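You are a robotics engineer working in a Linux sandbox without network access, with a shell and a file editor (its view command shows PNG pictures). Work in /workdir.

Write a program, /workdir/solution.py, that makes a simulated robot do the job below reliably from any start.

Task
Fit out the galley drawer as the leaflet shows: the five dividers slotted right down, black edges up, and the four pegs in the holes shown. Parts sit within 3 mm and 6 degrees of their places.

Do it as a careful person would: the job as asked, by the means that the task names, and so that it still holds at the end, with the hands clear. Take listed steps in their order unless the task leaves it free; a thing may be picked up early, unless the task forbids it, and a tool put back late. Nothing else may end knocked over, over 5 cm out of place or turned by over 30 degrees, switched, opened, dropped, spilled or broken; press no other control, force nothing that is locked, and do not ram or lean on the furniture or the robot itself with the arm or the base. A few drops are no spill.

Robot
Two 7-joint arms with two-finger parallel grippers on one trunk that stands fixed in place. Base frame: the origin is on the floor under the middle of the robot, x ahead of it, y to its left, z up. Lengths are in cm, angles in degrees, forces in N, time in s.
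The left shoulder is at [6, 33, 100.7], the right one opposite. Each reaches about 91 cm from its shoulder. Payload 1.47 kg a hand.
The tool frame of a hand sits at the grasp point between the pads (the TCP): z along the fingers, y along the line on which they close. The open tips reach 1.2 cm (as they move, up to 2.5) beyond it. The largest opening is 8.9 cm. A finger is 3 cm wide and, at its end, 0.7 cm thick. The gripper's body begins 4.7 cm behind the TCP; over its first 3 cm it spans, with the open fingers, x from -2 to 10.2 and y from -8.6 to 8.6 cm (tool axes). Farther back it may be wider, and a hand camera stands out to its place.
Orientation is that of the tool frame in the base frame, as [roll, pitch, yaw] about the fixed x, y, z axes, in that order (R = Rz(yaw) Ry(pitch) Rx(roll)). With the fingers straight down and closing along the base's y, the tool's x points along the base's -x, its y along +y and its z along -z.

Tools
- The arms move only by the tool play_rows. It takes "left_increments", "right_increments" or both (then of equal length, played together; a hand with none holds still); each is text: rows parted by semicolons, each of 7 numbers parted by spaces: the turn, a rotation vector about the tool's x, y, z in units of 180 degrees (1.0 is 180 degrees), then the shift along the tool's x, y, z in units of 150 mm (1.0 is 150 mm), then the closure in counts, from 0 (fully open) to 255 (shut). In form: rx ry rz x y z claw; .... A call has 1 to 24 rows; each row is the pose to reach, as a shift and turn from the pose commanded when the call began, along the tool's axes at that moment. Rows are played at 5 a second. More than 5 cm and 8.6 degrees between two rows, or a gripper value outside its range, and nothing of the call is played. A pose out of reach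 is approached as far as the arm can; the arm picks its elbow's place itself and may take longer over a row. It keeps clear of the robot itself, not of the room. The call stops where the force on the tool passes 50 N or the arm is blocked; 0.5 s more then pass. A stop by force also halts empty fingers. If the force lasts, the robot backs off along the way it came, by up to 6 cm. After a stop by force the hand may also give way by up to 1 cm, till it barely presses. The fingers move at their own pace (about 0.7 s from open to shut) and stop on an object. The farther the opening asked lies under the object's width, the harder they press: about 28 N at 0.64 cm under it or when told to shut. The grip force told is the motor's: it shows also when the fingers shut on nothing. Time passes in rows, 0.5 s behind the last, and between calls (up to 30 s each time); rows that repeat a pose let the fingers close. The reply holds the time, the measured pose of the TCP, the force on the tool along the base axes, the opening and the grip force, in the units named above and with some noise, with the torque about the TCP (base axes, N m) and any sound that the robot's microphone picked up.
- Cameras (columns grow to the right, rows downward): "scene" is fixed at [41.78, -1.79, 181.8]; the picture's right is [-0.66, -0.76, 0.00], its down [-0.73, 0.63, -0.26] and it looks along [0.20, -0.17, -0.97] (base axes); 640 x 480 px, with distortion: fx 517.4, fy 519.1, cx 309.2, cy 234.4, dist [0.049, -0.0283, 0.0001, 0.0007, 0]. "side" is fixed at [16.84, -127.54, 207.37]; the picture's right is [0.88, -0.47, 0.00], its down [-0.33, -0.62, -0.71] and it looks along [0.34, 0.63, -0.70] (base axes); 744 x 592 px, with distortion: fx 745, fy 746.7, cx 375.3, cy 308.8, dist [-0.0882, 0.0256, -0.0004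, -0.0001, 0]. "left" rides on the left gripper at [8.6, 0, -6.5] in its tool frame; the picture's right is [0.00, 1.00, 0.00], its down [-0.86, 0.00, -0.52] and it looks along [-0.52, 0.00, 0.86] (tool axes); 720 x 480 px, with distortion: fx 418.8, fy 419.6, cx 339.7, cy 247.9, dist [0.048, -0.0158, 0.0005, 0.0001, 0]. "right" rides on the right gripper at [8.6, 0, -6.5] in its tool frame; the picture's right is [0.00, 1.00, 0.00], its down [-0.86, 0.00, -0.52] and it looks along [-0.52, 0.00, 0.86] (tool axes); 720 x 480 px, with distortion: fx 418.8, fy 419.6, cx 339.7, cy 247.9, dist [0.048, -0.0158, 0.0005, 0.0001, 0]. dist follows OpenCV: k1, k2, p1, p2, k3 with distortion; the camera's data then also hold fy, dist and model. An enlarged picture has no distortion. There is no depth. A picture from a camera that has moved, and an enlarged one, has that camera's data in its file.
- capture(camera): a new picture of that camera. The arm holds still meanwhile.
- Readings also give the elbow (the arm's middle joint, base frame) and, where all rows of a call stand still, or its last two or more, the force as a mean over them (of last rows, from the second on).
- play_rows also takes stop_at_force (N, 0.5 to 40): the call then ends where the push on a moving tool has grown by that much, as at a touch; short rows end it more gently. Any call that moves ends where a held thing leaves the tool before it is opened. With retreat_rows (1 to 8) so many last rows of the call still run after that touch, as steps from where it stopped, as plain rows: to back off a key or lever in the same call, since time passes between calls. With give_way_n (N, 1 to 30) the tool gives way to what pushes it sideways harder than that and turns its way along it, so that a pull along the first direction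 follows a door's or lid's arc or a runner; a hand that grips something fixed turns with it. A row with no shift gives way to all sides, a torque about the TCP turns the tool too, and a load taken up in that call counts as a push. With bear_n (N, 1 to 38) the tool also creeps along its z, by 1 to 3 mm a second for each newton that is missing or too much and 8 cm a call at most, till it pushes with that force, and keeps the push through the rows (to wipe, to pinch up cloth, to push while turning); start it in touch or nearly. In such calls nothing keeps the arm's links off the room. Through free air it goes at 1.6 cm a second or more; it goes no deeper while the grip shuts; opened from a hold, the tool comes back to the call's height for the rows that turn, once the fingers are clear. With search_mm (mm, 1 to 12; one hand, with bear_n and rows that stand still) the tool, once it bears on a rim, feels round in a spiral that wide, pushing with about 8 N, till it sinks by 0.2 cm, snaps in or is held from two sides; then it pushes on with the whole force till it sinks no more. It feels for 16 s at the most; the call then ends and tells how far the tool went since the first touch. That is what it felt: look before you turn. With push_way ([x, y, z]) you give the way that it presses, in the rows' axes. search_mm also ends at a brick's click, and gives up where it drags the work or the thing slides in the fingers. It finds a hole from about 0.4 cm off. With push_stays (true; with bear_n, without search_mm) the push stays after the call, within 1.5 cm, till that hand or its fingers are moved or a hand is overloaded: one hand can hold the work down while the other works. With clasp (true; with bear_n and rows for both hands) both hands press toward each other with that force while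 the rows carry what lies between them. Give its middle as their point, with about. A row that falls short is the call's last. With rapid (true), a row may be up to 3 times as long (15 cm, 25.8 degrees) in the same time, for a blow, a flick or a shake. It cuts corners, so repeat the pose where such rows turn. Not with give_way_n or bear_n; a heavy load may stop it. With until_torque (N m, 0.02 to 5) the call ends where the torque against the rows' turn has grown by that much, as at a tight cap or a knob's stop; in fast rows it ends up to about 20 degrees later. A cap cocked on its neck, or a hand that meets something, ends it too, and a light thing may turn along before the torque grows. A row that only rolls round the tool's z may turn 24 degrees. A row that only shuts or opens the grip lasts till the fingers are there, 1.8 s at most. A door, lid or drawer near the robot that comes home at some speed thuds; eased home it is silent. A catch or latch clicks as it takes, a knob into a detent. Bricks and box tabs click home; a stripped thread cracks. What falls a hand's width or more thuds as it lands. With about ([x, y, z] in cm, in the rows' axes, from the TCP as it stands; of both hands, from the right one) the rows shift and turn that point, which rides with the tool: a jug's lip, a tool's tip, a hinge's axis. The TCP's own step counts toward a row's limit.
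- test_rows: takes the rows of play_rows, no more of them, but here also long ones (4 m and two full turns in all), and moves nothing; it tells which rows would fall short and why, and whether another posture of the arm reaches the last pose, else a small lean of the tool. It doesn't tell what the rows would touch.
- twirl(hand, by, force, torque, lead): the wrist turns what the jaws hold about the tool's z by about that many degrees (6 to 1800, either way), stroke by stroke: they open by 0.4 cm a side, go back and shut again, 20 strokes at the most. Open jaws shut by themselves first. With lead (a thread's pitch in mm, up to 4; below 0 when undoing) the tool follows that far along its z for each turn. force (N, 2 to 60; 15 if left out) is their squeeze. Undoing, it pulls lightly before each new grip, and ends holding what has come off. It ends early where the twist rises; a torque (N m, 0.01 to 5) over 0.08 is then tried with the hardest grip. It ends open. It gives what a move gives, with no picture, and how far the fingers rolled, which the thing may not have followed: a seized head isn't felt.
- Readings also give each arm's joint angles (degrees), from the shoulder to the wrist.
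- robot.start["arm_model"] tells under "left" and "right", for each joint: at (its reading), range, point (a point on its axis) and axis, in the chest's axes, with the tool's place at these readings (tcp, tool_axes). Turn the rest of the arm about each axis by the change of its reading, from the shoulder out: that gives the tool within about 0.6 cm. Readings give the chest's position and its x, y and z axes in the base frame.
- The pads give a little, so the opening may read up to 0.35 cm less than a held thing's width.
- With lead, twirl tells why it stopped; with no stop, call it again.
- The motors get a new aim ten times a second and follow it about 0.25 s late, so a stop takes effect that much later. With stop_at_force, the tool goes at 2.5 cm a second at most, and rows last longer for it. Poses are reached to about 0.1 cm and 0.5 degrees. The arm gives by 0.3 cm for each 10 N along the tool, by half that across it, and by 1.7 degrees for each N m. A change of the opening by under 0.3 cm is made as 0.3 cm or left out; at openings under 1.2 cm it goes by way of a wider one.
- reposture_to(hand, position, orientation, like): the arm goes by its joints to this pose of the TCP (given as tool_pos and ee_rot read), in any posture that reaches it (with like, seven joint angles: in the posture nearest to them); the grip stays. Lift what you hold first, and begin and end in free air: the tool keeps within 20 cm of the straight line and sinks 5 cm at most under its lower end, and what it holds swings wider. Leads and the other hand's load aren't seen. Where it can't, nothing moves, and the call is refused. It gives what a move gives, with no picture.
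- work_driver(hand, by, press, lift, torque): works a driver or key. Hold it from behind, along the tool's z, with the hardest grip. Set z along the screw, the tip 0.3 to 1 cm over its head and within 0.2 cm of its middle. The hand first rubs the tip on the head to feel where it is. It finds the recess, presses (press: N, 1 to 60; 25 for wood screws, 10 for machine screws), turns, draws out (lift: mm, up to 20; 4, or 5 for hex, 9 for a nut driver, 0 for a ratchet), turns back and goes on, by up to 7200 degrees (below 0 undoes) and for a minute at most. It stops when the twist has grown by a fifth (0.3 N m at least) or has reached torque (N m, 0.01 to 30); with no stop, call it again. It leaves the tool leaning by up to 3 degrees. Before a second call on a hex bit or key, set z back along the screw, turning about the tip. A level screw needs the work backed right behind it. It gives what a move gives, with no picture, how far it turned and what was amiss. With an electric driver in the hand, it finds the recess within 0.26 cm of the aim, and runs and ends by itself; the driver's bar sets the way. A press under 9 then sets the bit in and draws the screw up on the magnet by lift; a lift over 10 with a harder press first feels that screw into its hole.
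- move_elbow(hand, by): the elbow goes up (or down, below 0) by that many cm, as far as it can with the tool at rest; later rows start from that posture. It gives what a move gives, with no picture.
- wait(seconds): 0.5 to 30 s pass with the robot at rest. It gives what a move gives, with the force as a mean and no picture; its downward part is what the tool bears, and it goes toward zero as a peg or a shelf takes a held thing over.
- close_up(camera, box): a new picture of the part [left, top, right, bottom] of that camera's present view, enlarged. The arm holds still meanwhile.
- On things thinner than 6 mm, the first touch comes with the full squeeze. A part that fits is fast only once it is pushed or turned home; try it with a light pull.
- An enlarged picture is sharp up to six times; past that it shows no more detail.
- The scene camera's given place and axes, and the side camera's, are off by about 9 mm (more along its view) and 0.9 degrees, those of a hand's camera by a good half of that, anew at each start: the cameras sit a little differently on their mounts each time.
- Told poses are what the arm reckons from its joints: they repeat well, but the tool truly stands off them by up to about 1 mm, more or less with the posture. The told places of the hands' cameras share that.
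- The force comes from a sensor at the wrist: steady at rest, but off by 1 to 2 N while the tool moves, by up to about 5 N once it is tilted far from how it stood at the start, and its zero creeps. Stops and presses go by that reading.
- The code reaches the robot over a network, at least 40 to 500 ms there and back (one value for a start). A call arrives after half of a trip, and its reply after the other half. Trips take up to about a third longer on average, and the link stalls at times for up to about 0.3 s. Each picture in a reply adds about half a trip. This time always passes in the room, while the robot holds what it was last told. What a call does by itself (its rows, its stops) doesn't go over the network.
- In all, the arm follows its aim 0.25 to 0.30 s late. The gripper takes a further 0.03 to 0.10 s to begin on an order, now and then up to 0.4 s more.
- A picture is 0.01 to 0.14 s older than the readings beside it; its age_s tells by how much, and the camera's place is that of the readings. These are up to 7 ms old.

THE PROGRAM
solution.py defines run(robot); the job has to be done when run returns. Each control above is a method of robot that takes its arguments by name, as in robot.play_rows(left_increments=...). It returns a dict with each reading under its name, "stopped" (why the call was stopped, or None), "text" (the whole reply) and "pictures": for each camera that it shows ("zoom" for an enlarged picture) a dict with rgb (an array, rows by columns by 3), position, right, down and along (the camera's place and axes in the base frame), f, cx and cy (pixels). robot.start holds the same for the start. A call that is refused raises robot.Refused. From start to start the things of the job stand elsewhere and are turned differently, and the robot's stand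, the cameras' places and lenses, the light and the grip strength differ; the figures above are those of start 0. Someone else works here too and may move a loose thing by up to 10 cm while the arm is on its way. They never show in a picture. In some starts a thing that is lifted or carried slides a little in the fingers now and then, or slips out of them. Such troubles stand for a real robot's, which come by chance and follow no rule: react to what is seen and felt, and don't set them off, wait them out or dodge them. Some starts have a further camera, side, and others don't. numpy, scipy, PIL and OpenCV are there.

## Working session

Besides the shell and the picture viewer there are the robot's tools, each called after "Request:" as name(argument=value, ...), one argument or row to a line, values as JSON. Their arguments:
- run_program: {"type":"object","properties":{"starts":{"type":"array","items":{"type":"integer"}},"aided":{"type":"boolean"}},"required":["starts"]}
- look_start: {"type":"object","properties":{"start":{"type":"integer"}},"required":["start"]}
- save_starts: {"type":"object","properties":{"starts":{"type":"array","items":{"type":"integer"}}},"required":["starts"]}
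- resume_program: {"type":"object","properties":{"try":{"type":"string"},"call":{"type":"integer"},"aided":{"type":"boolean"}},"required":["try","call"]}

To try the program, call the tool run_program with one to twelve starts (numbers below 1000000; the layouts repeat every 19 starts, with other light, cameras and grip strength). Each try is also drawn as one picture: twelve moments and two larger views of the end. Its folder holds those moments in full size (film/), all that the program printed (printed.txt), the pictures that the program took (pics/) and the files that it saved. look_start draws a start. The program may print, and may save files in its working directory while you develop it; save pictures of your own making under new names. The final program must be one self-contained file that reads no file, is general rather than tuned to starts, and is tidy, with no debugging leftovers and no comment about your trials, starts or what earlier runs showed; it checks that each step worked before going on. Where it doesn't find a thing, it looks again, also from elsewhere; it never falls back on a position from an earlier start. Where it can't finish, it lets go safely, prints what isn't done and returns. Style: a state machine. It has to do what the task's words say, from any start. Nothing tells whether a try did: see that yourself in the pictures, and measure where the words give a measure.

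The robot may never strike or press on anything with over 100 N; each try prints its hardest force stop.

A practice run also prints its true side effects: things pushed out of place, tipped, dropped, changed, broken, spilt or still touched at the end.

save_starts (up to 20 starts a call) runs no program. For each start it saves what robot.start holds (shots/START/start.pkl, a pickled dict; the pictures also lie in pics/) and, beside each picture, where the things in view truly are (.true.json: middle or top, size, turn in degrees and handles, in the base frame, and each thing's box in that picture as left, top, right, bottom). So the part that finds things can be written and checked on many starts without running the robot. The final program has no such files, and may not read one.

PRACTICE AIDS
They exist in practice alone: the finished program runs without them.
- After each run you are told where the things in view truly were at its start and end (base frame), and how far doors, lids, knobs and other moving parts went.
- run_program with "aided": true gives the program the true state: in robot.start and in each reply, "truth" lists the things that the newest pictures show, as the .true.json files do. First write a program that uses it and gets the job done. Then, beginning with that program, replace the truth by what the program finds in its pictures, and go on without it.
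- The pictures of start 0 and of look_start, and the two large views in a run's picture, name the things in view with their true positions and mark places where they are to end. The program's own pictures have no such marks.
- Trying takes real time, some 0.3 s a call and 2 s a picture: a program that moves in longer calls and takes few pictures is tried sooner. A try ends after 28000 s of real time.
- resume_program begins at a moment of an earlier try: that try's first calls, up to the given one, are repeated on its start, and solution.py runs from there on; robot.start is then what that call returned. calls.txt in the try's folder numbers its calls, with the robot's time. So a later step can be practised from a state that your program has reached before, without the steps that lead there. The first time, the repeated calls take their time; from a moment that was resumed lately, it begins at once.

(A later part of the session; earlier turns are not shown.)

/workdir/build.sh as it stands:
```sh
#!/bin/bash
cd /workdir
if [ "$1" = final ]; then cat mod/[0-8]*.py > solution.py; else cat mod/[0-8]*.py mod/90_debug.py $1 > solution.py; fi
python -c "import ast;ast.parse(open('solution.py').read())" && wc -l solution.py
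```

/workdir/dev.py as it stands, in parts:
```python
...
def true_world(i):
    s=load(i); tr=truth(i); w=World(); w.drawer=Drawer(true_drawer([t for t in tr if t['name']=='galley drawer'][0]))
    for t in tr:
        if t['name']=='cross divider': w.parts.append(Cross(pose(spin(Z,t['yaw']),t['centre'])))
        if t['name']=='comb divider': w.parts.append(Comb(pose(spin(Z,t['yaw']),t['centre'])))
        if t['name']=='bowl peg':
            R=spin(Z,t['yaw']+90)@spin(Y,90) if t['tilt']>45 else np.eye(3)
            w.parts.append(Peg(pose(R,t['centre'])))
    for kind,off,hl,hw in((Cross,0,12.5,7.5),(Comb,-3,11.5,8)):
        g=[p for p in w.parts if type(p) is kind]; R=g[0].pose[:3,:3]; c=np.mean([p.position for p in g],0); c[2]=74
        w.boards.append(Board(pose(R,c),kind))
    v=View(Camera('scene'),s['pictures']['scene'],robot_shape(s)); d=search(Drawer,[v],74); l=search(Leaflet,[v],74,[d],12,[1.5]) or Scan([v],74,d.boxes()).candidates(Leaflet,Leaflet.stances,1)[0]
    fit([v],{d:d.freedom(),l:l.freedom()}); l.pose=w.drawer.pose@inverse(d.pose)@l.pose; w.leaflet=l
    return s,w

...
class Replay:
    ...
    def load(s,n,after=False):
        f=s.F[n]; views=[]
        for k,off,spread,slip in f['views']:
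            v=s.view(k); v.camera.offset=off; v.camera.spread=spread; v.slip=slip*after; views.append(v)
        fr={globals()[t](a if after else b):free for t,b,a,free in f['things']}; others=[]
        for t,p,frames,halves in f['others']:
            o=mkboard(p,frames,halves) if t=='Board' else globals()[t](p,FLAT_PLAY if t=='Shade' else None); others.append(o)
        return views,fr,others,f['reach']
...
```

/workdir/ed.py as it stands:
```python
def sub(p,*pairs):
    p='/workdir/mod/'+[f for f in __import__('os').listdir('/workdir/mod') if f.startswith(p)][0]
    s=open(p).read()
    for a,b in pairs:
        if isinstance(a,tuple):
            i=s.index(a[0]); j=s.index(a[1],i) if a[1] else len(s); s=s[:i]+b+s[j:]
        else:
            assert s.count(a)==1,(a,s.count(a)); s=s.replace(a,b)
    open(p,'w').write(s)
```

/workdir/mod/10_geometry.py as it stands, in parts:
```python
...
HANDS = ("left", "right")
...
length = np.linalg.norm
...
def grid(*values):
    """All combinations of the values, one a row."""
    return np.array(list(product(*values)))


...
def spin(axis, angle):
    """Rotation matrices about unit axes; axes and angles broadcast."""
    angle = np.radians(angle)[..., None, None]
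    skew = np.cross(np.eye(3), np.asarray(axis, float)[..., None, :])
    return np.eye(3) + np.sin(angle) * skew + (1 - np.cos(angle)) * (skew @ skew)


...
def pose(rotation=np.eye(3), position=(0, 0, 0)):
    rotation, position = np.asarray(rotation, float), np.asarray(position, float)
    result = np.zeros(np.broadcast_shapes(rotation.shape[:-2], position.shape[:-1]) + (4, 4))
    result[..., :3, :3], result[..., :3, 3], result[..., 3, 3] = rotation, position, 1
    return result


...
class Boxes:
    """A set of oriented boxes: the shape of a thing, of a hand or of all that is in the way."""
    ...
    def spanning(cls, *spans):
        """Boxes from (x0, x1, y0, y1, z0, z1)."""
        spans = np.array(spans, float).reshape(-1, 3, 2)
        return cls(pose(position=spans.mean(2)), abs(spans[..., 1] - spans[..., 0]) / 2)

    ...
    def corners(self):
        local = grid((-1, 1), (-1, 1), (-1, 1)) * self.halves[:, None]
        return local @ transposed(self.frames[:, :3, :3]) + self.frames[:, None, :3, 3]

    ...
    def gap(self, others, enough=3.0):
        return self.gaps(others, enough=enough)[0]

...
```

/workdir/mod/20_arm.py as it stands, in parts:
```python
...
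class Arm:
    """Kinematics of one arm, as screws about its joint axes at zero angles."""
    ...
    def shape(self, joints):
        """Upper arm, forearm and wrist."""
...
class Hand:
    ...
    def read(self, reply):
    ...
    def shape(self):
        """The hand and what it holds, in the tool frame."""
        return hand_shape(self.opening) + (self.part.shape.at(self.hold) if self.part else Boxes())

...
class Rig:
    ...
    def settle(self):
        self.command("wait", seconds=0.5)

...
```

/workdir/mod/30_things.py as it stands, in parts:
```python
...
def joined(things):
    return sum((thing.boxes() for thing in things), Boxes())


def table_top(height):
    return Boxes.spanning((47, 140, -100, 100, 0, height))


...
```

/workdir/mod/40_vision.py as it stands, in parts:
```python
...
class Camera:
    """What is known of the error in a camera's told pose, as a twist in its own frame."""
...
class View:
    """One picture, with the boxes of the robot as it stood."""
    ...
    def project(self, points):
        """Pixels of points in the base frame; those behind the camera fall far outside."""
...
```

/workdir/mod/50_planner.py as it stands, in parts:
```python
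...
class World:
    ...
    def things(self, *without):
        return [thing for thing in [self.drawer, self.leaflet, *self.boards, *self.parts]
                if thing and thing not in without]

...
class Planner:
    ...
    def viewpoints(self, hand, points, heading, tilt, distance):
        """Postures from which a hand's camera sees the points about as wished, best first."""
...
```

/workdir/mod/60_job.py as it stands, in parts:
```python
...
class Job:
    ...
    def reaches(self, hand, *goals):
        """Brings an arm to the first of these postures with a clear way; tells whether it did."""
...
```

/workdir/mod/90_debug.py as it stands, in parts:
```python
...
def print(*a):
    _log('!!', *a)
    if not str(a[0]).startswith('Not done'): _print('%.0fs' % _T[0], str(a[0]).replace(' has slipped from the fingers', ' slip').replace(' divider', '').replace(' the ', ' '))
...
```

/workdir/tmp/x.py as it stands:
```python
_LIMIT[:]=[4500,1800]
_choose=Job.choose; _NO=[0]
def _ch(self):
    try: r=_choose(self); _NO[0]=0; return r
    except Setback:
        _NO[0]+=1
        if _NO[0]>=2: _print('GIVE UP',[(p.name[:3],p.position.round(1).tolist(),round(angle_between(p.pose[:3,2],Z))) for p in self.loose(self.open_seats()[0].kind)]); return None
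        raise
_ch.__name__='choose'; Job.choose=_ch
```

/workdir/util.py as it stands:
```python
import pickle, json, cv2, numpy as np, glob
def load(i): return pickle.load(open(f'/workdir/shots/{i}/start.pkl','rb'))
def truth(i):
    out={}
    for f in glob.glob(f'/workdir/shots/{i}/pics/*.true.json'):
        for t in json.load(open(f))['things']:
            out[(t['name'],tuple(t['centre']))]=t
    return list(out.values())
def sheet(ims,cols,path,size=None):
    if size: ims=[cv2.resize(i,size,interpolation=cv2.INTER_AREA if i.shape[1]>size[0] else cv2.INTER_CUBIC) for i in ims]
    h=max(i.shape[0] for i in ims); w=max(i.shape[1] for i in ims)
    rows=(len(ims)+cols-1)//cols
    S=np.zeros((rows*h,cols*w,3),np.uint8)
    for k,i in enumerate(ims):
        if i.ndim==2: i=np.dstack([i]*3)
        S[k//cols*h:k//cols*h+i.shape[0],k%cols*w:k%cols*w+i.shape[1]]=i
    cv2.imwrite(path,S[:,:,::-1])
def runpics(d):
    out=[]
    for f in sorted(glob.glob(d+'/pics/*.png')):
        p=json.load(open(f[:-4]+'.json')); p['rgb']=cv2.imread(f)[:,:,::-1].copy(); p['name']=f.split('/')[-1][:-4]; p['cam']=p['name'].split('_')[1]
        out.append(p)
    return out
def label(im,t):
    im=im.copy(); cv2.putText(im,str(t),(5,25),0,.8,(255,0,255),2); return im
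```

View /workdir/runs/023_start77/film.png

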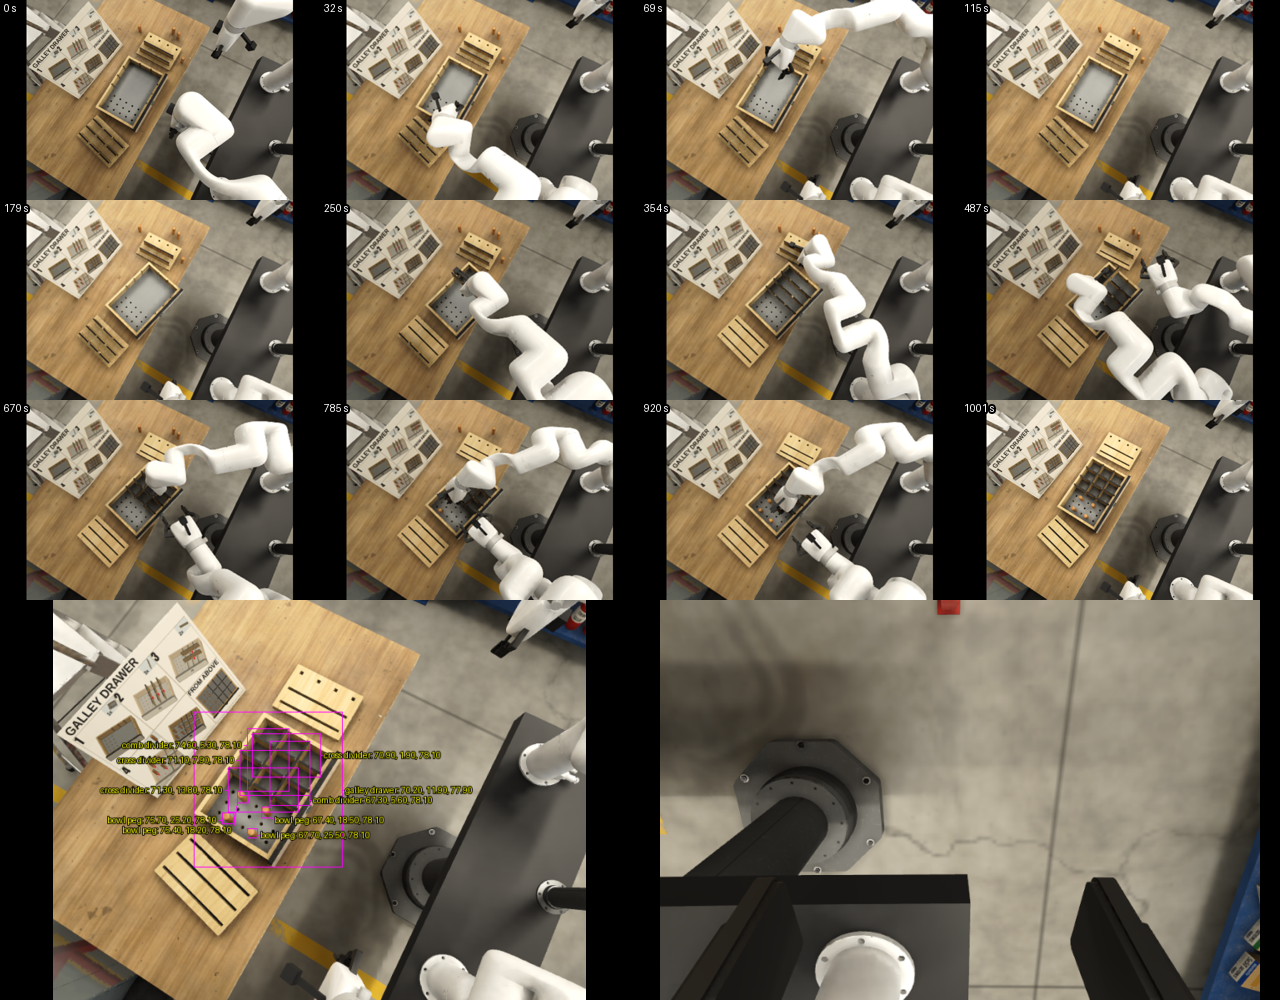

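```bash
cd /workdir; cat > tmp/a13.py <<'EOF'
exec(open('dev.py').read())
ims=[]
for i in (0,3):
  s=load(i)
  for n in ('scene','side'):
    if n not in s['pictures']: continue
    v=View(Camera(n),s['pictures'][n],Boxes()); im=s['pictures'][n]['rgb'].copy()
    B=Boxes.spanning((-9,-3,-3,3,74,180))
    for c in B.corners():
        for a in range(8):
            for b in(1,2,4):
                if not a&b:
                    P=v.project(np.linspace(c[a],c[a|b],60))
                    for u in P: cv2.circle(im,tuple(int(x) for x in u.round()),0,(0,255,0),-1)
    ims.append(cv2.resize(im,(744,560)))
sheet(ims,2,'pics/mast.png')
EOF
python tmp/a13.py
```

```text
(no output)
```

View /workdir/pics/mast.png

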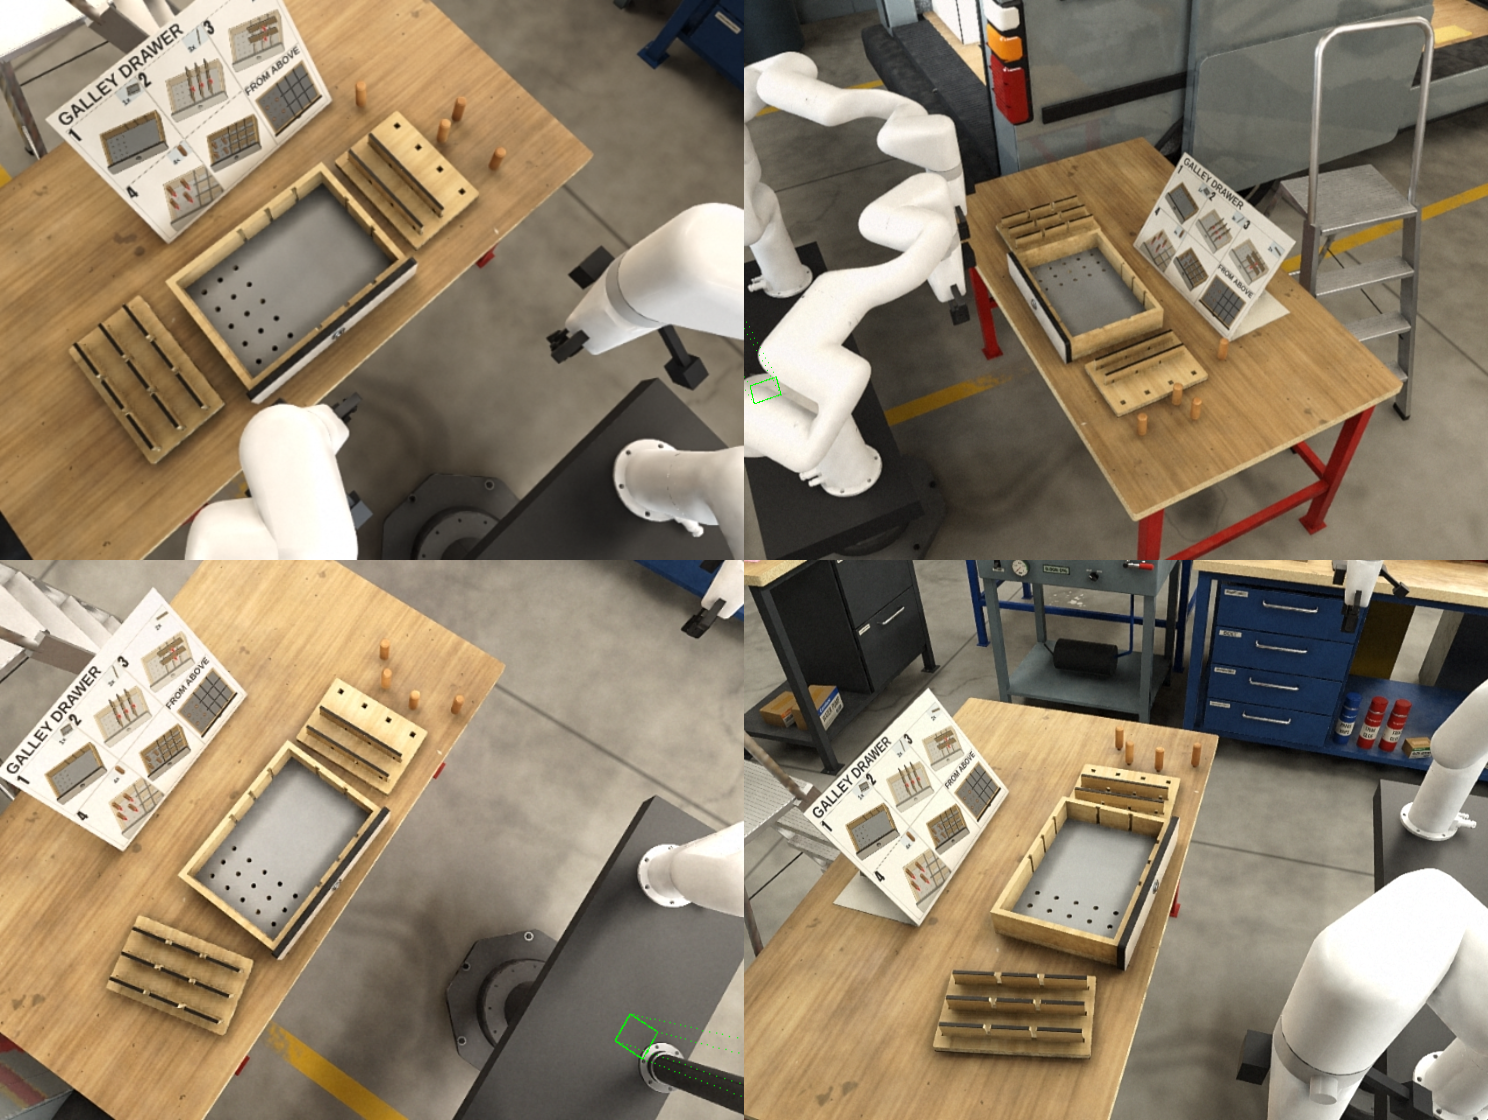

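```bash
cd /workdir; cat > tmp/a13.py <<'EOF'
exec(open('dev.py').read())
s=load(3); v=View(Camera('scene'),s['pictures']['scene'],Boxes())
G=grid(np.arange(-30,30,.2),np.arange(-45,45,.2),[74]); P=v.project(G)
for u in ((570.3,434.6),(571,271)): print(G[length(P-u,axis=1).argmin()])
EOF
python tmp/a13.py; grep -n "table_top\|\.obstacles(" mod/*.py | cut -c1-150
```

```text
[-13.    2.2  74. ]
[  4.2 -30.4  74. ]
mod/30_things.py:79:def table_top(height):
mod/40_vision.py:490:                    and part.boxes().gap(table_top(table) + joined(things), 4.0) < 3.5
mod/50_planner.py:196:        shape = table_top(self.table) + joined(self.things(*without))
mod/50_planner.py:295:        obstacles = self.world.obstacles(part)
mod/50_planner.py:462:            if (hand.shape().gaps(world.obstacles(hand.part), tools[1:]).min() > 1
mod/50_planner.py:464:                    and self.can_slide(hand, hand.joints, tools[-1], world.obstacles(hand.part))):
mod/50_planner.py:569:        taker, obstacles = self.other(giver), self.world.obstacles(part)
mod/50_planner.py:600:        obstacles = self.world.obstacles() + other.boxes()
mod/50_planner.py:632:        obstacles = self.world.obstacles(hand.part) + self.other(hand).boxes()
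mod/60_job.py:54:        obstacles = self.world.obstacles(hand.part)
```

```bash
cd /workdir; python - <<'EOF'
import glob,re,collections
for f in sorted(glob.glob('runs/02[0-3]_start*/log.txt')):
    L=open(f).read().split('\n'); st=''; o=[]; fits=[]
    for i,l in enumerate(L):
        if 'STATE' in l:
            n=l.split()[2]
            if st=='insert' and n=='carry':
                o.append('%s:%s'%(l.split()[0],' / '.join(re.sub(' +',' ',x.split('] ',1)[1])[:62] +' v%d'%len(x.split('[')[1].split(',')) for x in fits[1:2])))
            st=n; fits=[]
        if 'fit#' in l: fits.append(l)
    for x in o: print(f[5:16],x)
EOF
```

```text
020_start40 386.4:drawe 418/471/4 d=[ 0.01 0.01 0. -0. 0. -0.01] cross 133/163/4 v4
020_start45 271.5:drawe 573/667/4 d=[-0. -0.02 -0. 0. -0. 0.02] cross 148/197/4  v4
020_start45 346.3:drawe 546/620/4 d=[ 0. -0.01 -0. -0. -0. 0. ] cross 151/188/4  v4
020_start46 251.1:drawe 572/621/4 d=[ 0.01 -0.01 0. -0. -0. 0.01] cross 111/129/ v4
020_start46 550.6:drawe 634/689/4 d=[ 0. -0.01 0. -0. -0. 0.01] comb 109/136/4 d v4
020_start47 466.6:drawe 361/375/4 d=[ 0.02 -0.01 -0. -0. -0. 0.01] comb 91/103/4 v4
020_start48 527.4:drawe 704/793/4 d=[-0. 0.03 -0. 0. -0. -0.01] peg 64/88/3 d=[- v4
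020_start49 610.4:drawe 434/462/4 d=[ 0.05 -0. -0. 0. -0. 0.01] comb 107/128/3 d v4
021_start40 531.4:comb 95/112/4 d=[ 0.06 0.02 -0.05 0.37 0.09 0.07] v4
021_start51 273.9:cross 109/119/4 d=[-0.04 0.03 0.21 -0.14 0.17 -0.04] v4
021_start51 416.2:comb 115/121/3 d=[ 0.04 -0.09 0.04 -0.44 -0.18 -0.04] v4
021_start51 2152.8:comb 157/173/4 d=[-0.03 -0.02 0.15 0.1 0.13 0.16] v4
021_start51 2279.8:comb 124/141/4 d=[ 0. 0.27 -0.11 0.64 0.1 0.15] v4
021_start53 298.3:cross 155/186/4 d=[-0.08 -0.03 0.25 -0.03 0.6 -0.33] v4
021_start55 276.1:cross 129/160/3 d=[-0.08 -0.01 0.12 -0.04 0.28 -0.11] v4
021_start55 483.3:comb 86/100/3 d=[-0.01 -0.03 0.01 -0.51 -0.1 -0.11] v4
021_start56 190.1:cross 166/185/4 d=[ 0.09 0.01 -0.09 0.11 -0.32 -0.03] v4
021_start57 256.5:drawe 385/686/4 d=[-0.03 0.14 0. -0. -0. -0.11] v4
022_start58 214.1:cross 153/166/3 d=[ 0.05 0.03 0.14 -0.22 -0.1 -0.1 ] v4
022_start58 353.4:cross 123/160/3 d=[-0.05 0. 0.23 -0.1 0.28 0.33] v4
022_start58 503.7:comb 100/116/4 d=[ 0.03 -0.03 -0.08 -0.33 0.08 0.14] v4
022_start63 385.8:comb 120/133/4 d=[ 0.01 0.02 0.21 0.4 -0.08 0.03] v4
022_start64 213.1:cross 130/142/4 d=[-0.04 -0.01 -0.09 -0.19 0.29 -0.01] v4
022_start64 1672.0:peg 45/50/1 d=[ 0. -0. -0.19 -0.99 0.03 -0.01] v4
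022_start66 175.0:cross 145/163/4 d=[-0.04 0. 0.06 -0.02 0.84 0.15] v4
022_start66 430.5:cross 111/128/4 d=[ 0. -0.05 -0.03 -0.01 0.17 0.22] v4
022_start66 506.1:comb 76/111/3 d=[ 0.02 -0.08 -0.04 -0.54 0.12 -0.1 ] v4
022_start66 584.0:comb 107/121/4 d=[-0.02 -0. 0.07 -0.14 0.06 0.09] v4
022_start68 286.1:cross 135/162/3 d=[ 0.03 -0.04 -0. -0.11 0.28 -0.28] v4
022_start69 629.5:peg 105/122/4 d=[ 0.03 0.1 -0.02 -0.9 -0.29 -0.05] v4
022_start69 843.8:peg 71/107/3 d=[-0.01 -0. 0.03 1.91 -0.54 0.01] v4
022_start69 896.8:peg 75/117/2 d=[ 0.09 -0.22 -0.06 3.84 1.69 0. ] v4
022_start69 946.9:peg 64/103/3 d=[ 0.02 0.11 0.1 -0.35 0.21 -0. ] v4
023_start73 514.8:comb 110/137/4 d=[ 0.01 0.07 0.12 -0.64 0.1 -0.13] v4
023_start73 890.7:peg 140/178/4 d=[ 0.02 -0.02 -0.07 -0.15 -1.74 -0.02] v4
023_start74 218.9:cross 125/141/4 d=[-0.1 -0.05 0.22 -0.16 -0.3 -0.54] v4
023_start76 274.0:drawe 470/495/4 d=[ 0.05 -0.1 0. -0. 0. -0.23] v4
023_start76 391.9:cross 144/163/4 d=[-0.09 0.01 0.02 -0.12 -0.3 -0.1 ] v4
023_start77 385.3:comb 71/91/3 d=[-0.06 -0.1 0.01 -1.43 0.3 0.08] v3
023_start77 401.7:comb 136/150/4 d=[ 0.01 0.01 0.07 -0.42 -0.07 -0.25] v4
023_start77 428.8:comb 68/91/3 d=[-0.06 -0.18 0.01 -1.52 0.4 0.25] v3
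023_start77 455.5:comb 86/106/4 d=[-0.05 -0.02 0.21 0.14 -0.01 0.51] v4
023_start77 496.6:comb 67/91/3 d=[-0.05 0.05 0.04 -0.84 0.15 -0.17] v3
023_start77 550.3:comb 71/87/3 d=[ 0.02 0.14 0.47 3.73 -0.94 -0.1 ] v3
023_start77 569.0:comb 125/138/4 d=[ 0.02 0.03 0.12 0.12 -0.16 0.31] v4
023_start79 420.1:cross 147/163/4 d=[-0.04 0.01 0.07 -0.03 -0.83 -0.06] v4
023_start79 664.9:comb 118/120/4 d=[ 0.01 0.03 0.13 0.29 -0.03 -0.09] v4
```

```bash
cd /workdir; cat > tmp/e1.py <<'EOF'
from ed import sub
sub('20', ('''CAMERA_MOUNT = pose(spin(Z, 90) @ spin(X, -31.15), (8.63, 0, -6.46))
''','''CAMERA_MOUNT = pose(spin(Z, 90) @ spin(X, -31.15), (8.63, 0, -6.46))
MAST = Boxes.spanning((-14.5, -8.5, -3, 3, 74, 180))
'''),
('''        self.range = np.array(model["range"])
''','''        self.range = np.array(model["range"])
        self.range[3, 1] = min(self.range[3, 1], self.TIGHTEST_BEND)
'''),
('''    EASY = np.array''','''    TIGHTEST_BEND = 171   # of the elbow, short of where the arm folds onto itself
    EASY = np.array'''))
sub('50', ("shape = table_top(self.table) + joined(self.things(*without))","shape = MAST + table_top(self.table) + joined(self.things(*without))"))
sub('60', ('''        viewpoints = self.planner.viewpoints(hand, points, heading, tilt, distance)
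        if not self.reaches(hand, *islice(viewpoints, 3)):
            return False
        self.rig.settle()
        return True
''','''        failed = []
        for joints in islice(self.planner.viewpoints(hand, points, heading, tilt, distance), 30):
            if len(failed) < 3 and all(abs(joints - other).max() > 30 for other in failed):
                if self.reaches(hand, joints):
                    self.rig.settle()
                    return True
                failed.append(joints)
        return False
'''))
EOF
PYTHONPATH=. python tmp/e1.py; cat > tmp/a12.py <<'EOF'
exec(open('dev.py').read())
s=load(1); a=Arm(s,'right')
for q in ([-62,-72,88,124,11,15,66],[-57,-83,91,119,16,22,72],[-55,-74,97,115,-16,29,100],[-56,-68,98,116,-28,28,107],[-55,-72,74,139,2,59,54],[-54,-83,84,127,11,44,66],[-52,-94,94,114,20,29,78],[-71,-51,82,135,1,1,54],[-32,-61,61,163,139,29,-90]):
    print(q, a.shape(q).gap(MAST,9))
for i in range(19):
    s=load(i); print(i,[round(Arm(s,h).shape(s[h+'_joint angles']).gap(MAST,20)) for h in HANDS],[s[h+'_joint angles'][3] for h in HANDS],end='; ')
EOF
python tmp/a12.py; (bash tmp/rd > tmp/rd.out 2>&1 &) ; sleep 500; cat tmp/rd.out
```

```text
[-62, -72, 88, 124, 11, 15, 66] -3
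[-57, -83, 91, 119, 16, 22, 72] -4
[-55, -74, 97, 115, -16, 29, 100] -3
[-56, -68, 98, 116, -28, 28, 107] -3
[-55, -72, 74, 139, 2, 59, 54] -3
[-54, -83, 84, 127, 11, 44, 66] -4
[-52, -94, 94, 114, 20, 29, 78] -4
[-71, -51, 82, 135, 1, 1, 54] 4
[-32, -61, 61, 163, 139, 29, -90] 0
0 [20, 20] [108.0, 124.8]; 1 [20, 20] [115.7, 101.1]; 2 [20, 20] [127.9, 115.9]; 3 [20, 20] [111.6, 115.9]; 4 [20, 20] [112.9, 127.6]; 5 [20, 20] [116.3, 120.9]; 6 [20, 20] [113.7, 124.5]; 7 [20, 20] [123.5, 112.4]; 8 [20, 20] [110.0, 120.1]; 9 [20, 20] [107.5, 118.1]; 10 [20, 4] [109.5, 122.3]; 11 [20, 20] [115.4, 110.7]; 12 [20, 20] [116.0, 121.2]; 13 [20, 20] [119.1, 119.5]; 14 [20, 20] [97.1, 121.9]; 15 [20, 20] [115.0, 96.1]; 16 [20, 12] [109.2, 112.5]; 17 [20, 20] [119.7, 121.3]; 18 [20, 20] [111.4, 119.3]; 31 5 comb drawer [71.7 0.8 81.] t90 ax[0.5 -0.9 0.] | rL5c12 H ok JUMP57 m7 1s
34 5 comb table [71.9 -10.3 76.1] t88 ax[1. -0.1 0.] | *comlUc14 H ok DRAG[-0.1 -1.4] rL5c11 H ok m17 4s
62 10 comb table [72.4 -21.1 76.1] t39 ax[1. 0. 0.] | *comrUc3 ok DRAG[12. 0.6] rS2tc24 H H ok m19 3s
2 0 cros table [72. 8.7 76.5] t16 ax[1. -0. -0.] | DRAG[0. 3.] lS2c6 ok m6 5s
50 8 cros table [75.1 31.3 77.9] t41 ax[1. 0. -0.] | DRAG[2.1 2.2] lS1c5 ok m6 5s
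99 16 cros table [74.5 12.2 76.1] t38 ax[1. 0.1 0.] | *crolUc2 ok DRAG[3. 0.2] lS3c12 ok m10 6s
30 5 peg drawer [68.5 -2.3 77.8] t58 ax[-0.6 0.6 0.5] | *comlL1c3 SET_DOWN lL2tc7 ok *comlL1c3 ok rest[74.7 39.2 78.3] t0 m12 47s
double 8 single 67 of 114
```

```bash
cd /workdir; ./build.sh tmp/x.py
```

```text
2714 solution.py
```

Request:
run_program(
  starts=[82,83,84,85,86,87,88,89,90,91,92,93],
)

```text
start 82: the program ran to its end; ended at 830 s after 497 calls; force stops 0; side effects: none; picture: runs/024_start82/film.png
truly, at the start (base frame, cm): galley drawer middle [70.6, 10.3, 77.9], turned -84.0 degrees; cross divider middle [74.2, 48.1, 76.9], turned -15.0 degrees; cross divider middle [72.9, 43.3, 76.9], turned -15.0 degrees; cross divider middle [71.6, 38.4, 76.9], turned -15.0 degrees; comb divider middle [72.0, -13.0, 76.9], turned 0.0 degrees; comb divider middle [72.0, -18.0, 76.9], turned 0.0 degrees; bowl peg middle [56.2, -26.3, 77.5], turned 4.0 degrees; bowl peg middle [65.6, -33.6, 77.5], turned -154.0 degrees; bowl peg middle [86.3, -32.0, 77.5], turned -63.0 degrees; bowl peg middle [91.9, -17.9, 77.5], turned -143.0 degrees
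truly, at the end (base frame, cm): galley drawer middle [69.3, 10.3, 77.9], turned -86.0 degrees; cross divider middle [70.3, 12.4, 78.1], turned 4.0 degrees; cross divider middle [70.6, 6.4, 78.1], turned 4.0 degrees; cross divider middle [71.0, 0.4, 78.1], turned 4.0 degrees; comb divider middle [67.2, 3.8, 78.1], turned -86.0 degrees; comb divider middle [74.4, 4.2, 78.1], turned -86.0 degrees; bowl peg middle [73.3, 24.1, 78.1], turned 144.0 degrees; bowl peg middle [73.9, 17.1, 78.1], turned -74.0 degrees; bowl peg middle [65.4, 23.6, 78.1], turned 32.0 degrees; bowl peg middle [65.9, 16.6, 78.1], turned -49.0 degrees
END t=830 cpu=124 setbacks=0 open=0

start 83: the program ran to its end; ended at 1109 s after 580 calls; force stops 0; side effects: none; picture: runs/024_start83/film.png
truly, at the start (base frame, cm): galley drawer middle [67.9, 11.0, 77.9], turned -88.0 degrees; cross divider middle [75.9, 48.5, 76.9], turned -28.0 degrees; cross divider middle [73.5, 44.1, 76.9], turned -28.0 degrees; cross divider middle [71.2, 39.7, 76.9], turned -28.0 degrees; comb divider middle [72.0, -13.0, 76.9], turned 0.0 degrees; comb divider middle [72.0, -18.0, 76.9], turned 0.0 degrees; bowl peg middle [57.6, -25.0, 77.5], turned 13.0 degrees; bowl peg middle [66.9, -31.3, 77.5], turned -54.0 degrees; bowl peg middle [83.3, -34.7, 77.5], turned 134.0 degrees; bowl peg middle [79.3, -29.0, 77.5], turned 4.0 degrees
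truly, at the end (base frame, cm): galley drawer middle [66.5, 10.7, 77.9], turned -88.0 degrees; cross divider middle [67.5, 12.7, 78.1], turned 2.0 degrees; cross divider middle [67.7, 6.8, 78.1], turned 2.0 degrees; cross divider middle [67.9, 0.8, 78.1], turned 2.0 degrees; comb divider middle [64.3, 4.3, 78.1], turned -88.0 degrees; comb divider middle [71.4, 4.5, 78.1], turned -88.0 degrees; bowl peg middle [71.0, 24.4, 78.1], turned 90.0 degrees; bowl peg middle [71.3, 17.5, 78.1], turned 22.0 degrees; bowl peg middle [63.4, 17.2, 78.1], turned -134.0 degrees; bowl peg middle [63.1, 24.2, 78.1], turned 98.0 degrees
381s pick: cross slip
END t=1108 cpu=154 setbacks=1 open=0

start 84: the program ran to its end; ended at 1142 s after 680 calls; force stops 0; side effects: none; picture: runs/024_start84/film.png
truly, at the start (base frame, cm): galley drawer middle [70.9, -0.4, 77.9], turned -87.0 degrees; cross divider middle [75.0, 38.4, 76.9], turned -3.0 degrees; cross divider middle [74.8, 33.4, 76.9], turned -3.0 degrees; cross divider middle [74.6, 28.5, 76.9], turned -3.0 degrees; comb divider middle [72.0, -23.0, 76.9], turned 0.0 degrees; comb divider middle [72.0, -28.0, 76.9], turned 0.0 degrees; bowl peg middle [56.3, -26.0, 77.5], turned -164.0 degrees; bowl peg middle [65.7, -40.3, 77.5], turned -49.0 degrees; bowl peg middle [75.1, -39.9, 77.5], turned 96.0 degrees; bowl peg middle [92.6, -31.4, 77.5], turned -63.0 degrees; parts board middle [74.8, 33.4, 74.9], turned -93.0 degrees
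truly, at the end (base frame, cm): galley drawer middle [69.5, -0.7, 77.9], turned -88.0 degrees; cross divider middle [70.5, 1.3, 78.1], turned 2.0 degrees; cross divider middle [70.7, -4.6, 78.1], turned 2.0 degrees; cross divider middle [70.9, -10.7, 78.1], turned 2.0 degrees; comb divider middle [67.3, -7.2, 78.1], turned -88.0 degrees; comb divider middle [74.4, -6.9, 78.1], turned -88.0 degrees; bowl peg middle [74.0, 13.0, 78.1], turned -87.0 degrees; bowl peg middle [74.3, 6.0, 78.1], turned 13.0 degrees; bowl peg middle [66.0, 12.7, 78.1], turned -165.0 degrees; bowl peg middle [66.3, 5.7, 78.1], turned 44.0 degrees
363s pick: comb slip
747s pick: peg slip
856s carry: peg slip
END t=1142 cpu=166 setbacks=3 open=0

start 85: the program ran to its end; ended at 869 s after 476 calls; force stops 0; side effects: none; picture: runs/024_start85/film.png
truly, at the start (base frame, cm): galley drawer middle [67.8, -2.7, 77.9], turned -91.0 degrees; cross divider middle [70.3, 33.3, 76.9], turned 16.0 degrees; cross divider middle [71.7, 28.5, 76.9], turned 16.0 degrees; cross divider middle [73.0, 23.7, 76.9], turned 16.0 degrees; comb divider middle [69.8, -29.5, 76.9], turned -9.0 degrees; comb divider middle [69.0, -34.5, 76.9], turned -9.0 degrees; bowl peg middle [77.3, -50.9, 77.5], turned 48.0 degrees; bowl peg middle [65.1, -40.2, 78.3], turned -99.0 degrees; bowl peg middle [69.5, -47.9, 75.0], turned 171.0 degrees; bowl peg middle [85.1, -29.7, 77.5], turned 46.0 degrees; parts board middle [68.9, -35.0, 74.9], turned -99.0 degrees
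truly, at the end (base frame, cm): galley drawer middle [67.8, -2.7, 77.9], turned -91.0 degrees; cross divider middle [68.7, -12.7, 78.1], turned -1.0 degrees; cross divider middle [68.9, -0.7, 78.1], turned -1.0 degrees; cross divider middle [68.8, -6.7, 78.1], turned -1.0 degrees; comb divider middle [65.2, -9.0, 78.1], turned -91.0 degrees; comb divider middle [72.4, -9.2, 78.1], turned -91.0 degrees; bowl peg middle [72.9, 3.7, 78.1], turned 122.0 degrees; bowl peg middle [73.0, 10.7, 78.1], turned -25.0 degrees; bowl peg middle [64.9, 3.8, 78.1], turned 159.0 degrees; bowl peg middle [65.0, 10.8, 78.1], turned 135.0 degrees; parts board middle [68.9, -35.0, 74.9], turned -99.0 degrees
END t=868 cpu=128 setbacks=0 open=0

start 86: the program ran to its end; ended at 1014 s after 606 calls; force stops 0; side effects: none; picture: runs/024_start86/film.png
truly, at the start (base frame, cm): galley drawer middle [73.6, -5.2, 77.9], turned -7.0 degrees; cross divider middle [68.0, 27.8, 76.9], turned 0.0 degrees; cross divider middle [68.0, 22.8, 76.9], turned 0.0 degrees; cross divider middle [67.9, 17.8, 76.9], turned 0.0 degrees; comb divider middle [73.6, -27.6, 76.9], turned -7.0 degrees; comb divider middle [73.0, -32.5, 76.9], turned -7.0 degrees; bowl peg middle [61.6, -47.4, 77.5], turned 81.0 degrees; bowl peg middle [68.9, -53.5, 77.5], turned -21.0 degrees; bowl peg middle [75.0, -50.3, 77.5], turned 21.0 degrees; bowl peg middle [92.1, -43.3, 77.5], turned -148.0 degrees
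truly, at the end (base frame, cm): galley drawer middle [72.1, -5.5, 77.9], turned -7.0 degrees; cross divider middle [76.2, -5.0, 78.1], turned -97.0 degrees; cross divider middle [70.2, -4.3, 78.1], turned -97.0 degrees; cross divider middle [82.1, -5.7, 78.1], turned 83.0 degrees; comb divider middle [78.0, -8.8, 78.1], turned -7.0 degrees; comb divider middle [78.9, -1.6, 78.1], turned -7.0 degrees; bowl peg middle [59.3, 1.1, 78.1], turned 90.0 degrees; bowl peg middle [66.2, 0.3, 78.1], turned -17.0 degrees; bowl peg middle [58.4, -6.8, 78.1], turned 29.0 degrees; bowl peg middle [65.3, -7.6, 78.1], turned -154.0 degrees
478s carry: comb slip
END t=1013 cpu=177 setbacks=1 open=0

start 87: the program ran to its end; ended at 994 s after 527 calls; force stops 0; side effects: none; picture: runs/024_start87/film.png
truly, at the start (base frame, cm): galley drawer middle [73.2, -5.2, 77.9], turned -87.0 degrees; cross divider middle [70.4, 32.5, 76.9], turned 2.0 degrees; cross divider middle [70.6, 27.5, 76.9], turned 2.0 degrees; cross divider middle [70.8, 22.5, 76.9], turned 2.0 degrees; comb divider middle [72.0, -28.0, 76.9], turned 0.0 degrees; comb divider middle [72.0, -33.0, 76.9], turned 0.0 degrees; bowl peg middle [55.4, -34.5, 77.5], turned 95.0 degrees; bowl peg middle [71.1, -44.8, 77.5], turned -168.0 degrees; bowl peg middle [76.2, -48.3, 77.5], turned -99.0 degrees; bowl peg middle [89.4, -34.6, 77.5], turned 107.0 degrees; parts board middle [72.0, -33.5, 74.9], turned -90.0 degrees
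truly, at the end (base frame, cm): galley drawer middle [71.6, -5.6, 77.9], turned -87.0 degrees; cross divider middle [73.1, -15.5, 78.1], turned 2.0 degrees; cross divider middle [72.9, -9.5, 78.1], turned 3.0 degrees; cross divider middle [72.6, -3.5, 78.1], turned 3.0 degrees; comb divider middle [69.4, -12.0, 78.1], turned -88.0 degrees; comb divider middle [76.6, -11.7, 78.1], turned -87.0 degrees; bowl peg middle [76.0, 8.2, 78.1], turned -168.0 degrees; bowl peg middle [76.4, 1.2, 78.1], turned -90.0 degrees; bowl peg middle [68.0, 7.8, 78.1], turned 9.0 degrees; bowl peg middle [68.3, 0.8, 78.1], turned -161.0 degrees
END t=992 cpu=125 setbacks=0 open=0

start 88: the program ran to its end; ended at 3332 s after 1754 calls; force stops 0; side effects: none; picture: runs/024_start88/film.png
truly, at the start (base frame, cm): galley drawer middle [73.5, 10.6, 77.9], turned -95.0 degrees; cross divider middle [75.8, 48.2, 76.9], turned -14.0 degrees; cross divider middle [74.6, 43.3, 76.9], turned -14.0 degrees; cross divider middle [73.3, 38.5, 76.9], turned -14.0 degrees; comb divider middle [72.0, -13.0, 76.9], turned 0.0 degrees; comb divider middle [72.0, -18.0, 76.9], turned 0.0 degrees; bowl peg middle [60.2, -37.2, 77.5], turned 104.0 degrees; bowl peg middle [55.4, -22.6, 77.5], turned -126.0 degrees; bowl peg middle [71.1, -37.2, 77.5], turned -95.0 degrees; bowl peg middle [88.2, -29.4, 77.5], turned -141.0 degrees; parts board middle [72.0, -18.5, 74.9], turned -90.0 degrees
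truly, at the end (base frame, cm): galley drawer middle [68.3, 39.7, 79.7], turned 1.0 degrees; cross divider middle [66.3, 40.9, 79.9], turned 91.0 degrees; cross divider middle [72.3, 40.9, 79.9], turned 91.0 degrees; cross divider middle [78.3, 40.9, 79.9], turned 91.0 degrees; comb divider middle [74.6, 44.5, 79.9], turned 0.0 degrees; comb divider middle [72.0, -18.1, 76.9], turned 0.0 degrees; bowl peg middle [60.2, -37.2, 77.5], turned 104.0 degrees; bowl peg middle [55.4, -22.6, 77.5], turned -126.0 degrees; bowl peg middle [71.1, -37.2, 77.5], turned -95.0 degrees; bowl peg middle [88.2, -29.4, 77.5], turned -141.0 degrees
409s insert: drawer is not to be seen
430s insert: drawer is not to be seen
449s insert: drawer is not to be seen
1494s move_drawer: drawer is not to be seen
3040s move_drawer: drawer is not to be seen
END t=3332 cpu=931 setbacks=6 open=9

start 89: the program ran to its end; ended at 1124 s after 665 calls; force stops 0; side effects: none; picture: runs/024_start89/film.png
truly, at the start (base frame, cm): galley drawer middle [70.9, 1.0, 77.9], turned -81.0 degrees; cross divider middle [72.4, 39.7, 76.9], turned -20.0 degrees; cross divider middle [70.7, 35.0, 76.9], turned -20.0 degrees; cross divider middle [69.0, 30.3, 76.9], turned -20.0 degrees; comb divider middle [72.0, -23.0, 76.9], turned 0.0 degrees; comb divider middle [72.0, -28.0, 76.9], turned 0.0 degrees; bowl peg middle [60.3, -41.3, 77.5], turned -133.0 degrees; bowl peg middle [58.0, -36.2, 77.5], turned 133.0 degrees; bowl peg middle [68.9, -38.3, 77.5], turned -10.0 degrees; bowl peg middle [88.0, -39.7, 77.5], turned 148.0 degrees; parts board middle [72.0, -28.5, 74.9], turned -90.0 degrees
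truly, at the end (base frame, cm): galley drawer middle [69.5, 0.8, 77.9], turned -82.0 degrees; cross divider middle [70.3, 2.9, 78.1], turned 8.0 degrees; cross divider middle [71.1, -3.0, 78.1], turned 8.0 degrees; cross divider middle [71.9, -9.0, 78.1], turned 8.0 degrees; comb divider middle [67.9, -5.9, 78.1], turned -82.0 degrees; comb divider middle [75.0, -4.9, 78.1], turned -82.0 degrees; bowl peg middle [73.6, 7.9, 78.1], turned -52.0 degrees; bowl peg middle [72.6, 14.8, 78.1], turned -114.0 degrees; bowl peg middle [64.7, 13.8, 78.1], turned 87.0 degrees; bowl peg middle [65.7, 6.8, 78.1], turned -131.0 degrees; parts board middle [70.7, 34.9, 74.9], turned -110.0 degrees
314s pick: cross slip
486s pick: comb slip
END t=1123 cpu=175 setbacks=2 open=0

start 90: the program ran to its end; ended at 853 s after 510 calls; force stops 0; side effects: none; picture: runs/024_start90/film.png
truly, at the start (base frame, cm): galley drawer middle [72.1, 1.2, 77.9], turned -90.0 degrees; cross divider middle [68.7, 36.3, 76.9], turned 0.0 degrees; cross divider middle [68.8, 31.3, 76.9], turned 0.0 degrees; cross divider middle [68.8, 26.3, 76.9], turned 0.0 degrees; comb divider middle [72.8, -21.9, 76.9], turned -2.0 degrees; comb divider middle [72.6, -26.9, 76.9], turned -2.0 degrees; bowl peg middle [53.7, -27.1, 77.5], turned -145.0 degrees; bowl peg middle [57.0, -40.9, 77.5], turned -91.0 degrees; bowl peg middle [74.2, -46.7, 77.5], turned 14.0 degrees; bowl peg middle [91.5, -37.3, 77.5], turned -1.0 degrees; parts board middle [72.6, -27.4, 74.9], turned -92.0 degrees
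truly, at the end (base frame, cm): galley drawer middle [70.7, 1.0, 77.9], turned -90.0 degrees; cross divider middle [71.8, -8.9, 78.1], turned 0.0 degrees; cross divider middle [71.7, 3.1, 78.1], turned 0.0 degrees; cross divider middle [71.7, -2.9, 78.1], turned 0.0 degrees; comb divider middle [68.2, -5.3, 78.1], turned -90.0 degrees; comb divider middle [75.3, -5.2, 78.1], turned -90.0 degrees; bowl peg middle [75.6, 14.6, 78.1], turned -55.0 degrees; bowl peg middle [75.7, 7.6, 78.1], turned -1.0 degrees; bowl peg middle [67.7, 14.5, 78.1], turned 124.0 degrees; bowl peg middle [67.7, 7.5, 78.1], turned 88.0 degrees; parts board middle [68.8, 31.3, 74.9], turned -90.0 degrees
END t=852 cpu=123 setbacks=0 open=0

start 91: the program ran to its end; ended at 933 s after 468 calls; force stops 0; side effects: none; picture: runs/024_start91/film.png
truly, at the start (base frame, cm): galley drawer middle [70.1, 1.6, 77.9], turned -91.0 degrees; cross divider middle [73.4, 37.4, 76.9], turned -8.0 degrees; cross divider middle [72.7, 32.4, 76.9], turned -8.0 degrees; cross divider middle [72.0, 27.5, 76.9], turned -8.0 degrees; comb divider middle [66.0, -22.3, 76.9], turned 3.0 degrees; comb divider middle [66.3, -27.3, 76.9], turned 3.0 degrees; bowl peg middle [66.2, -42.4, 77.5], turned 142.0 degrees; bowl peg middle [78.9, -39.9, 77.5], turned 150.0 degrees; bowl peg middle [69.6, -33.5, 78.3], turned -87.0 degrees; bowl peg middle [83.1, -23.3, 77.5], turned -13.0 degrees
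truly, at the end (base frame, cm): galley drawer middle [68.5, 1.4, 77.9], turned -92.0 degrees; cross divider middle [69.6, 3.4, 78.1], turned -2.0 degrees; cross divider middle [69.4, -2.6, 78.1], turned -2.0 degrees; cross divider middle [69.3, -8.6, 78.1], turned -2.0 degrees; comb divider middle [73.0, -5.1, 78.1], turned -92.0 degrees; comb divider middle [65.8, -4.9, 78.1], turned -92.0 degrees; bowl peg middle [74.0, 14.8, 78.1], turned -115.0 degrees; bowl peg middle [66.0, 15.0, 78.1], turned -124.0 degrees; bowl peg middle [73.8, 7.8, 78.1], turned -13.0 degrees; bowl peg middle [65.8, 8.0, 78.1], turned 76.0 degrees; parts board middle [66.3, -27.8, 74.9], turned -87.0 degrees
END t=932 cpu=123 setbacks=0 open=0

start 92: the program ran to its end; ended at 716 s after 480 calls; force stops 1, the hardest at 50 N; side effects: none; picture: runs/024_start92/film.png
truly, at the start (base frame, cm): galley drawer middle [68.1, -7.8, 77.9], turned -93.0 degrees; cross divider middle [73.1, 29.3, 76.9], turned 19.0 degrees; cross divider middle [74.8, 24.6, 76.9], turned 19.0 degrees; cross divider middle [76.5, 19.9, 76.9], turned 19.0 degrees; comb divider middle [71.0, -31.8, 76.9], turned 0.0 degrees; comb divider middle [71.1, -36.8, 76.9], turned 0.0 degrees; bowl peg middle [57.3, -52.7, 77.5], turned -171.0 degrees; bowl peg middle [56.9, -48.1, 77.5], turned -91.0 degrees; bowl peg middle [62.3, -52.3, 77.5], turned -108.0 degrees; bowl peg middle [78.4, -48.8, 77.5], turned -90.0 degrees; parts board middle [74.8, 24.6, 74.9], turned -71.0 degrees
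truly, at the end (base frame, cm): galley drawer middle [68.1, -7.6, 77.9], turned -93.0 degrees; cross divider middle [68.6, -17.7, 78.1], turned -3.0 degrees; cross divider middle [69.0, -11.7, 78.1], turned -3.0 degrees; cross divider middle [69.3, -5.7, 78.1], turned -3.0 degrees; comb divider middle [72.4, -14.3, 78.1], turned -94.0 degrees; comb divider middle [65.2, -13.9, 78.1], turned -94.0 degrees; bowl peg middle [65.6, -1.0, 78.1], turned -84.0 degrees; bowl peg middle [66.0, 6.0, 78.1], turned 53.0 degrees; bowl peg middle [73.5, -1.4, 78.1], turned -41.0 degrees; bowl peg middle [73.9, 5.6, 78.1], turned 11.0 degrees; parts board middle [71.1, -37.3, 74.9], turned -90.0 degrees
END t=716 cpu=122 setbacks=0 open=0

start 93: the program ran to its end; ended at 826 s after 537 calls; force stops 0; side effects: none; picture: runs/024_start93/film.png
truly, at the start (base frame, cm): galley drawer middle [68.9, 6.7, 77.9], turned -90.0 degrees; cross divider middle [69.3, 44.7, 76.9], turned -11.0 degrees; cross divider middle [68.4, 39.8, 76.9], turned -11.0 degrees; cross divider middle [67.4, 34.9, 76.9], turned -11.0 degrees; comb divider middle [76.9, -16.6, 76.9], turned -5.0 degrees; comb divider middle [76.4, -21.6, 76.9], turned -5.0 degrees; bowl peg middle [70.2, -36.5, 77.5], turned -97.0 degrees; bowl peg middle [56.9, -30.8, 77.5], turned -23.0 degrees; bowl peg middle [75.2, -30.7, 78.2], turned 53.0 degrees; bowl peg middle [79.5, -36.0, 77.5], turned -23.0 degrees; parts board middle [68.4, 39.8, 74.9], turned -101.0 degrees
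truly, at the end (base frame, cm): galley drawer middle [67.3, 6.4, 77.9], turned -91.0 degrees; cross divider middle [68.4, 8.4, 78.1], turned -1.0 degrees; cross divider middle [68.3, 2.4, 78.1], turned -1.0 degrees; cross divider middle [68.2, -3.6, 78.1], turned -1.0 degrees; comb divider middle [64.7, 0.1, 78.1], turned -91.0 degrees; comb divider middle [71.9, 0.0, 78.1], turned -91.0 degrees; bowl peg middle [72.5, 12.9, 78.1], turned -23.0 degrees; bowl peg middle [72.6, 19.9, 78.1], turned 66.0 degrees; bowl peg middle [64.5, 12.9, 78.1], turned 145.0 degrees; bowl peg middle [64.6, 19.9, 78.1], turned 66.0 degrees; parts board middle [68.4, 39.8, 74.9], turned -101.0 degrees
594s pick: peg is not where it was
END t=826 cpu=135 setbacks=1 open=0
```

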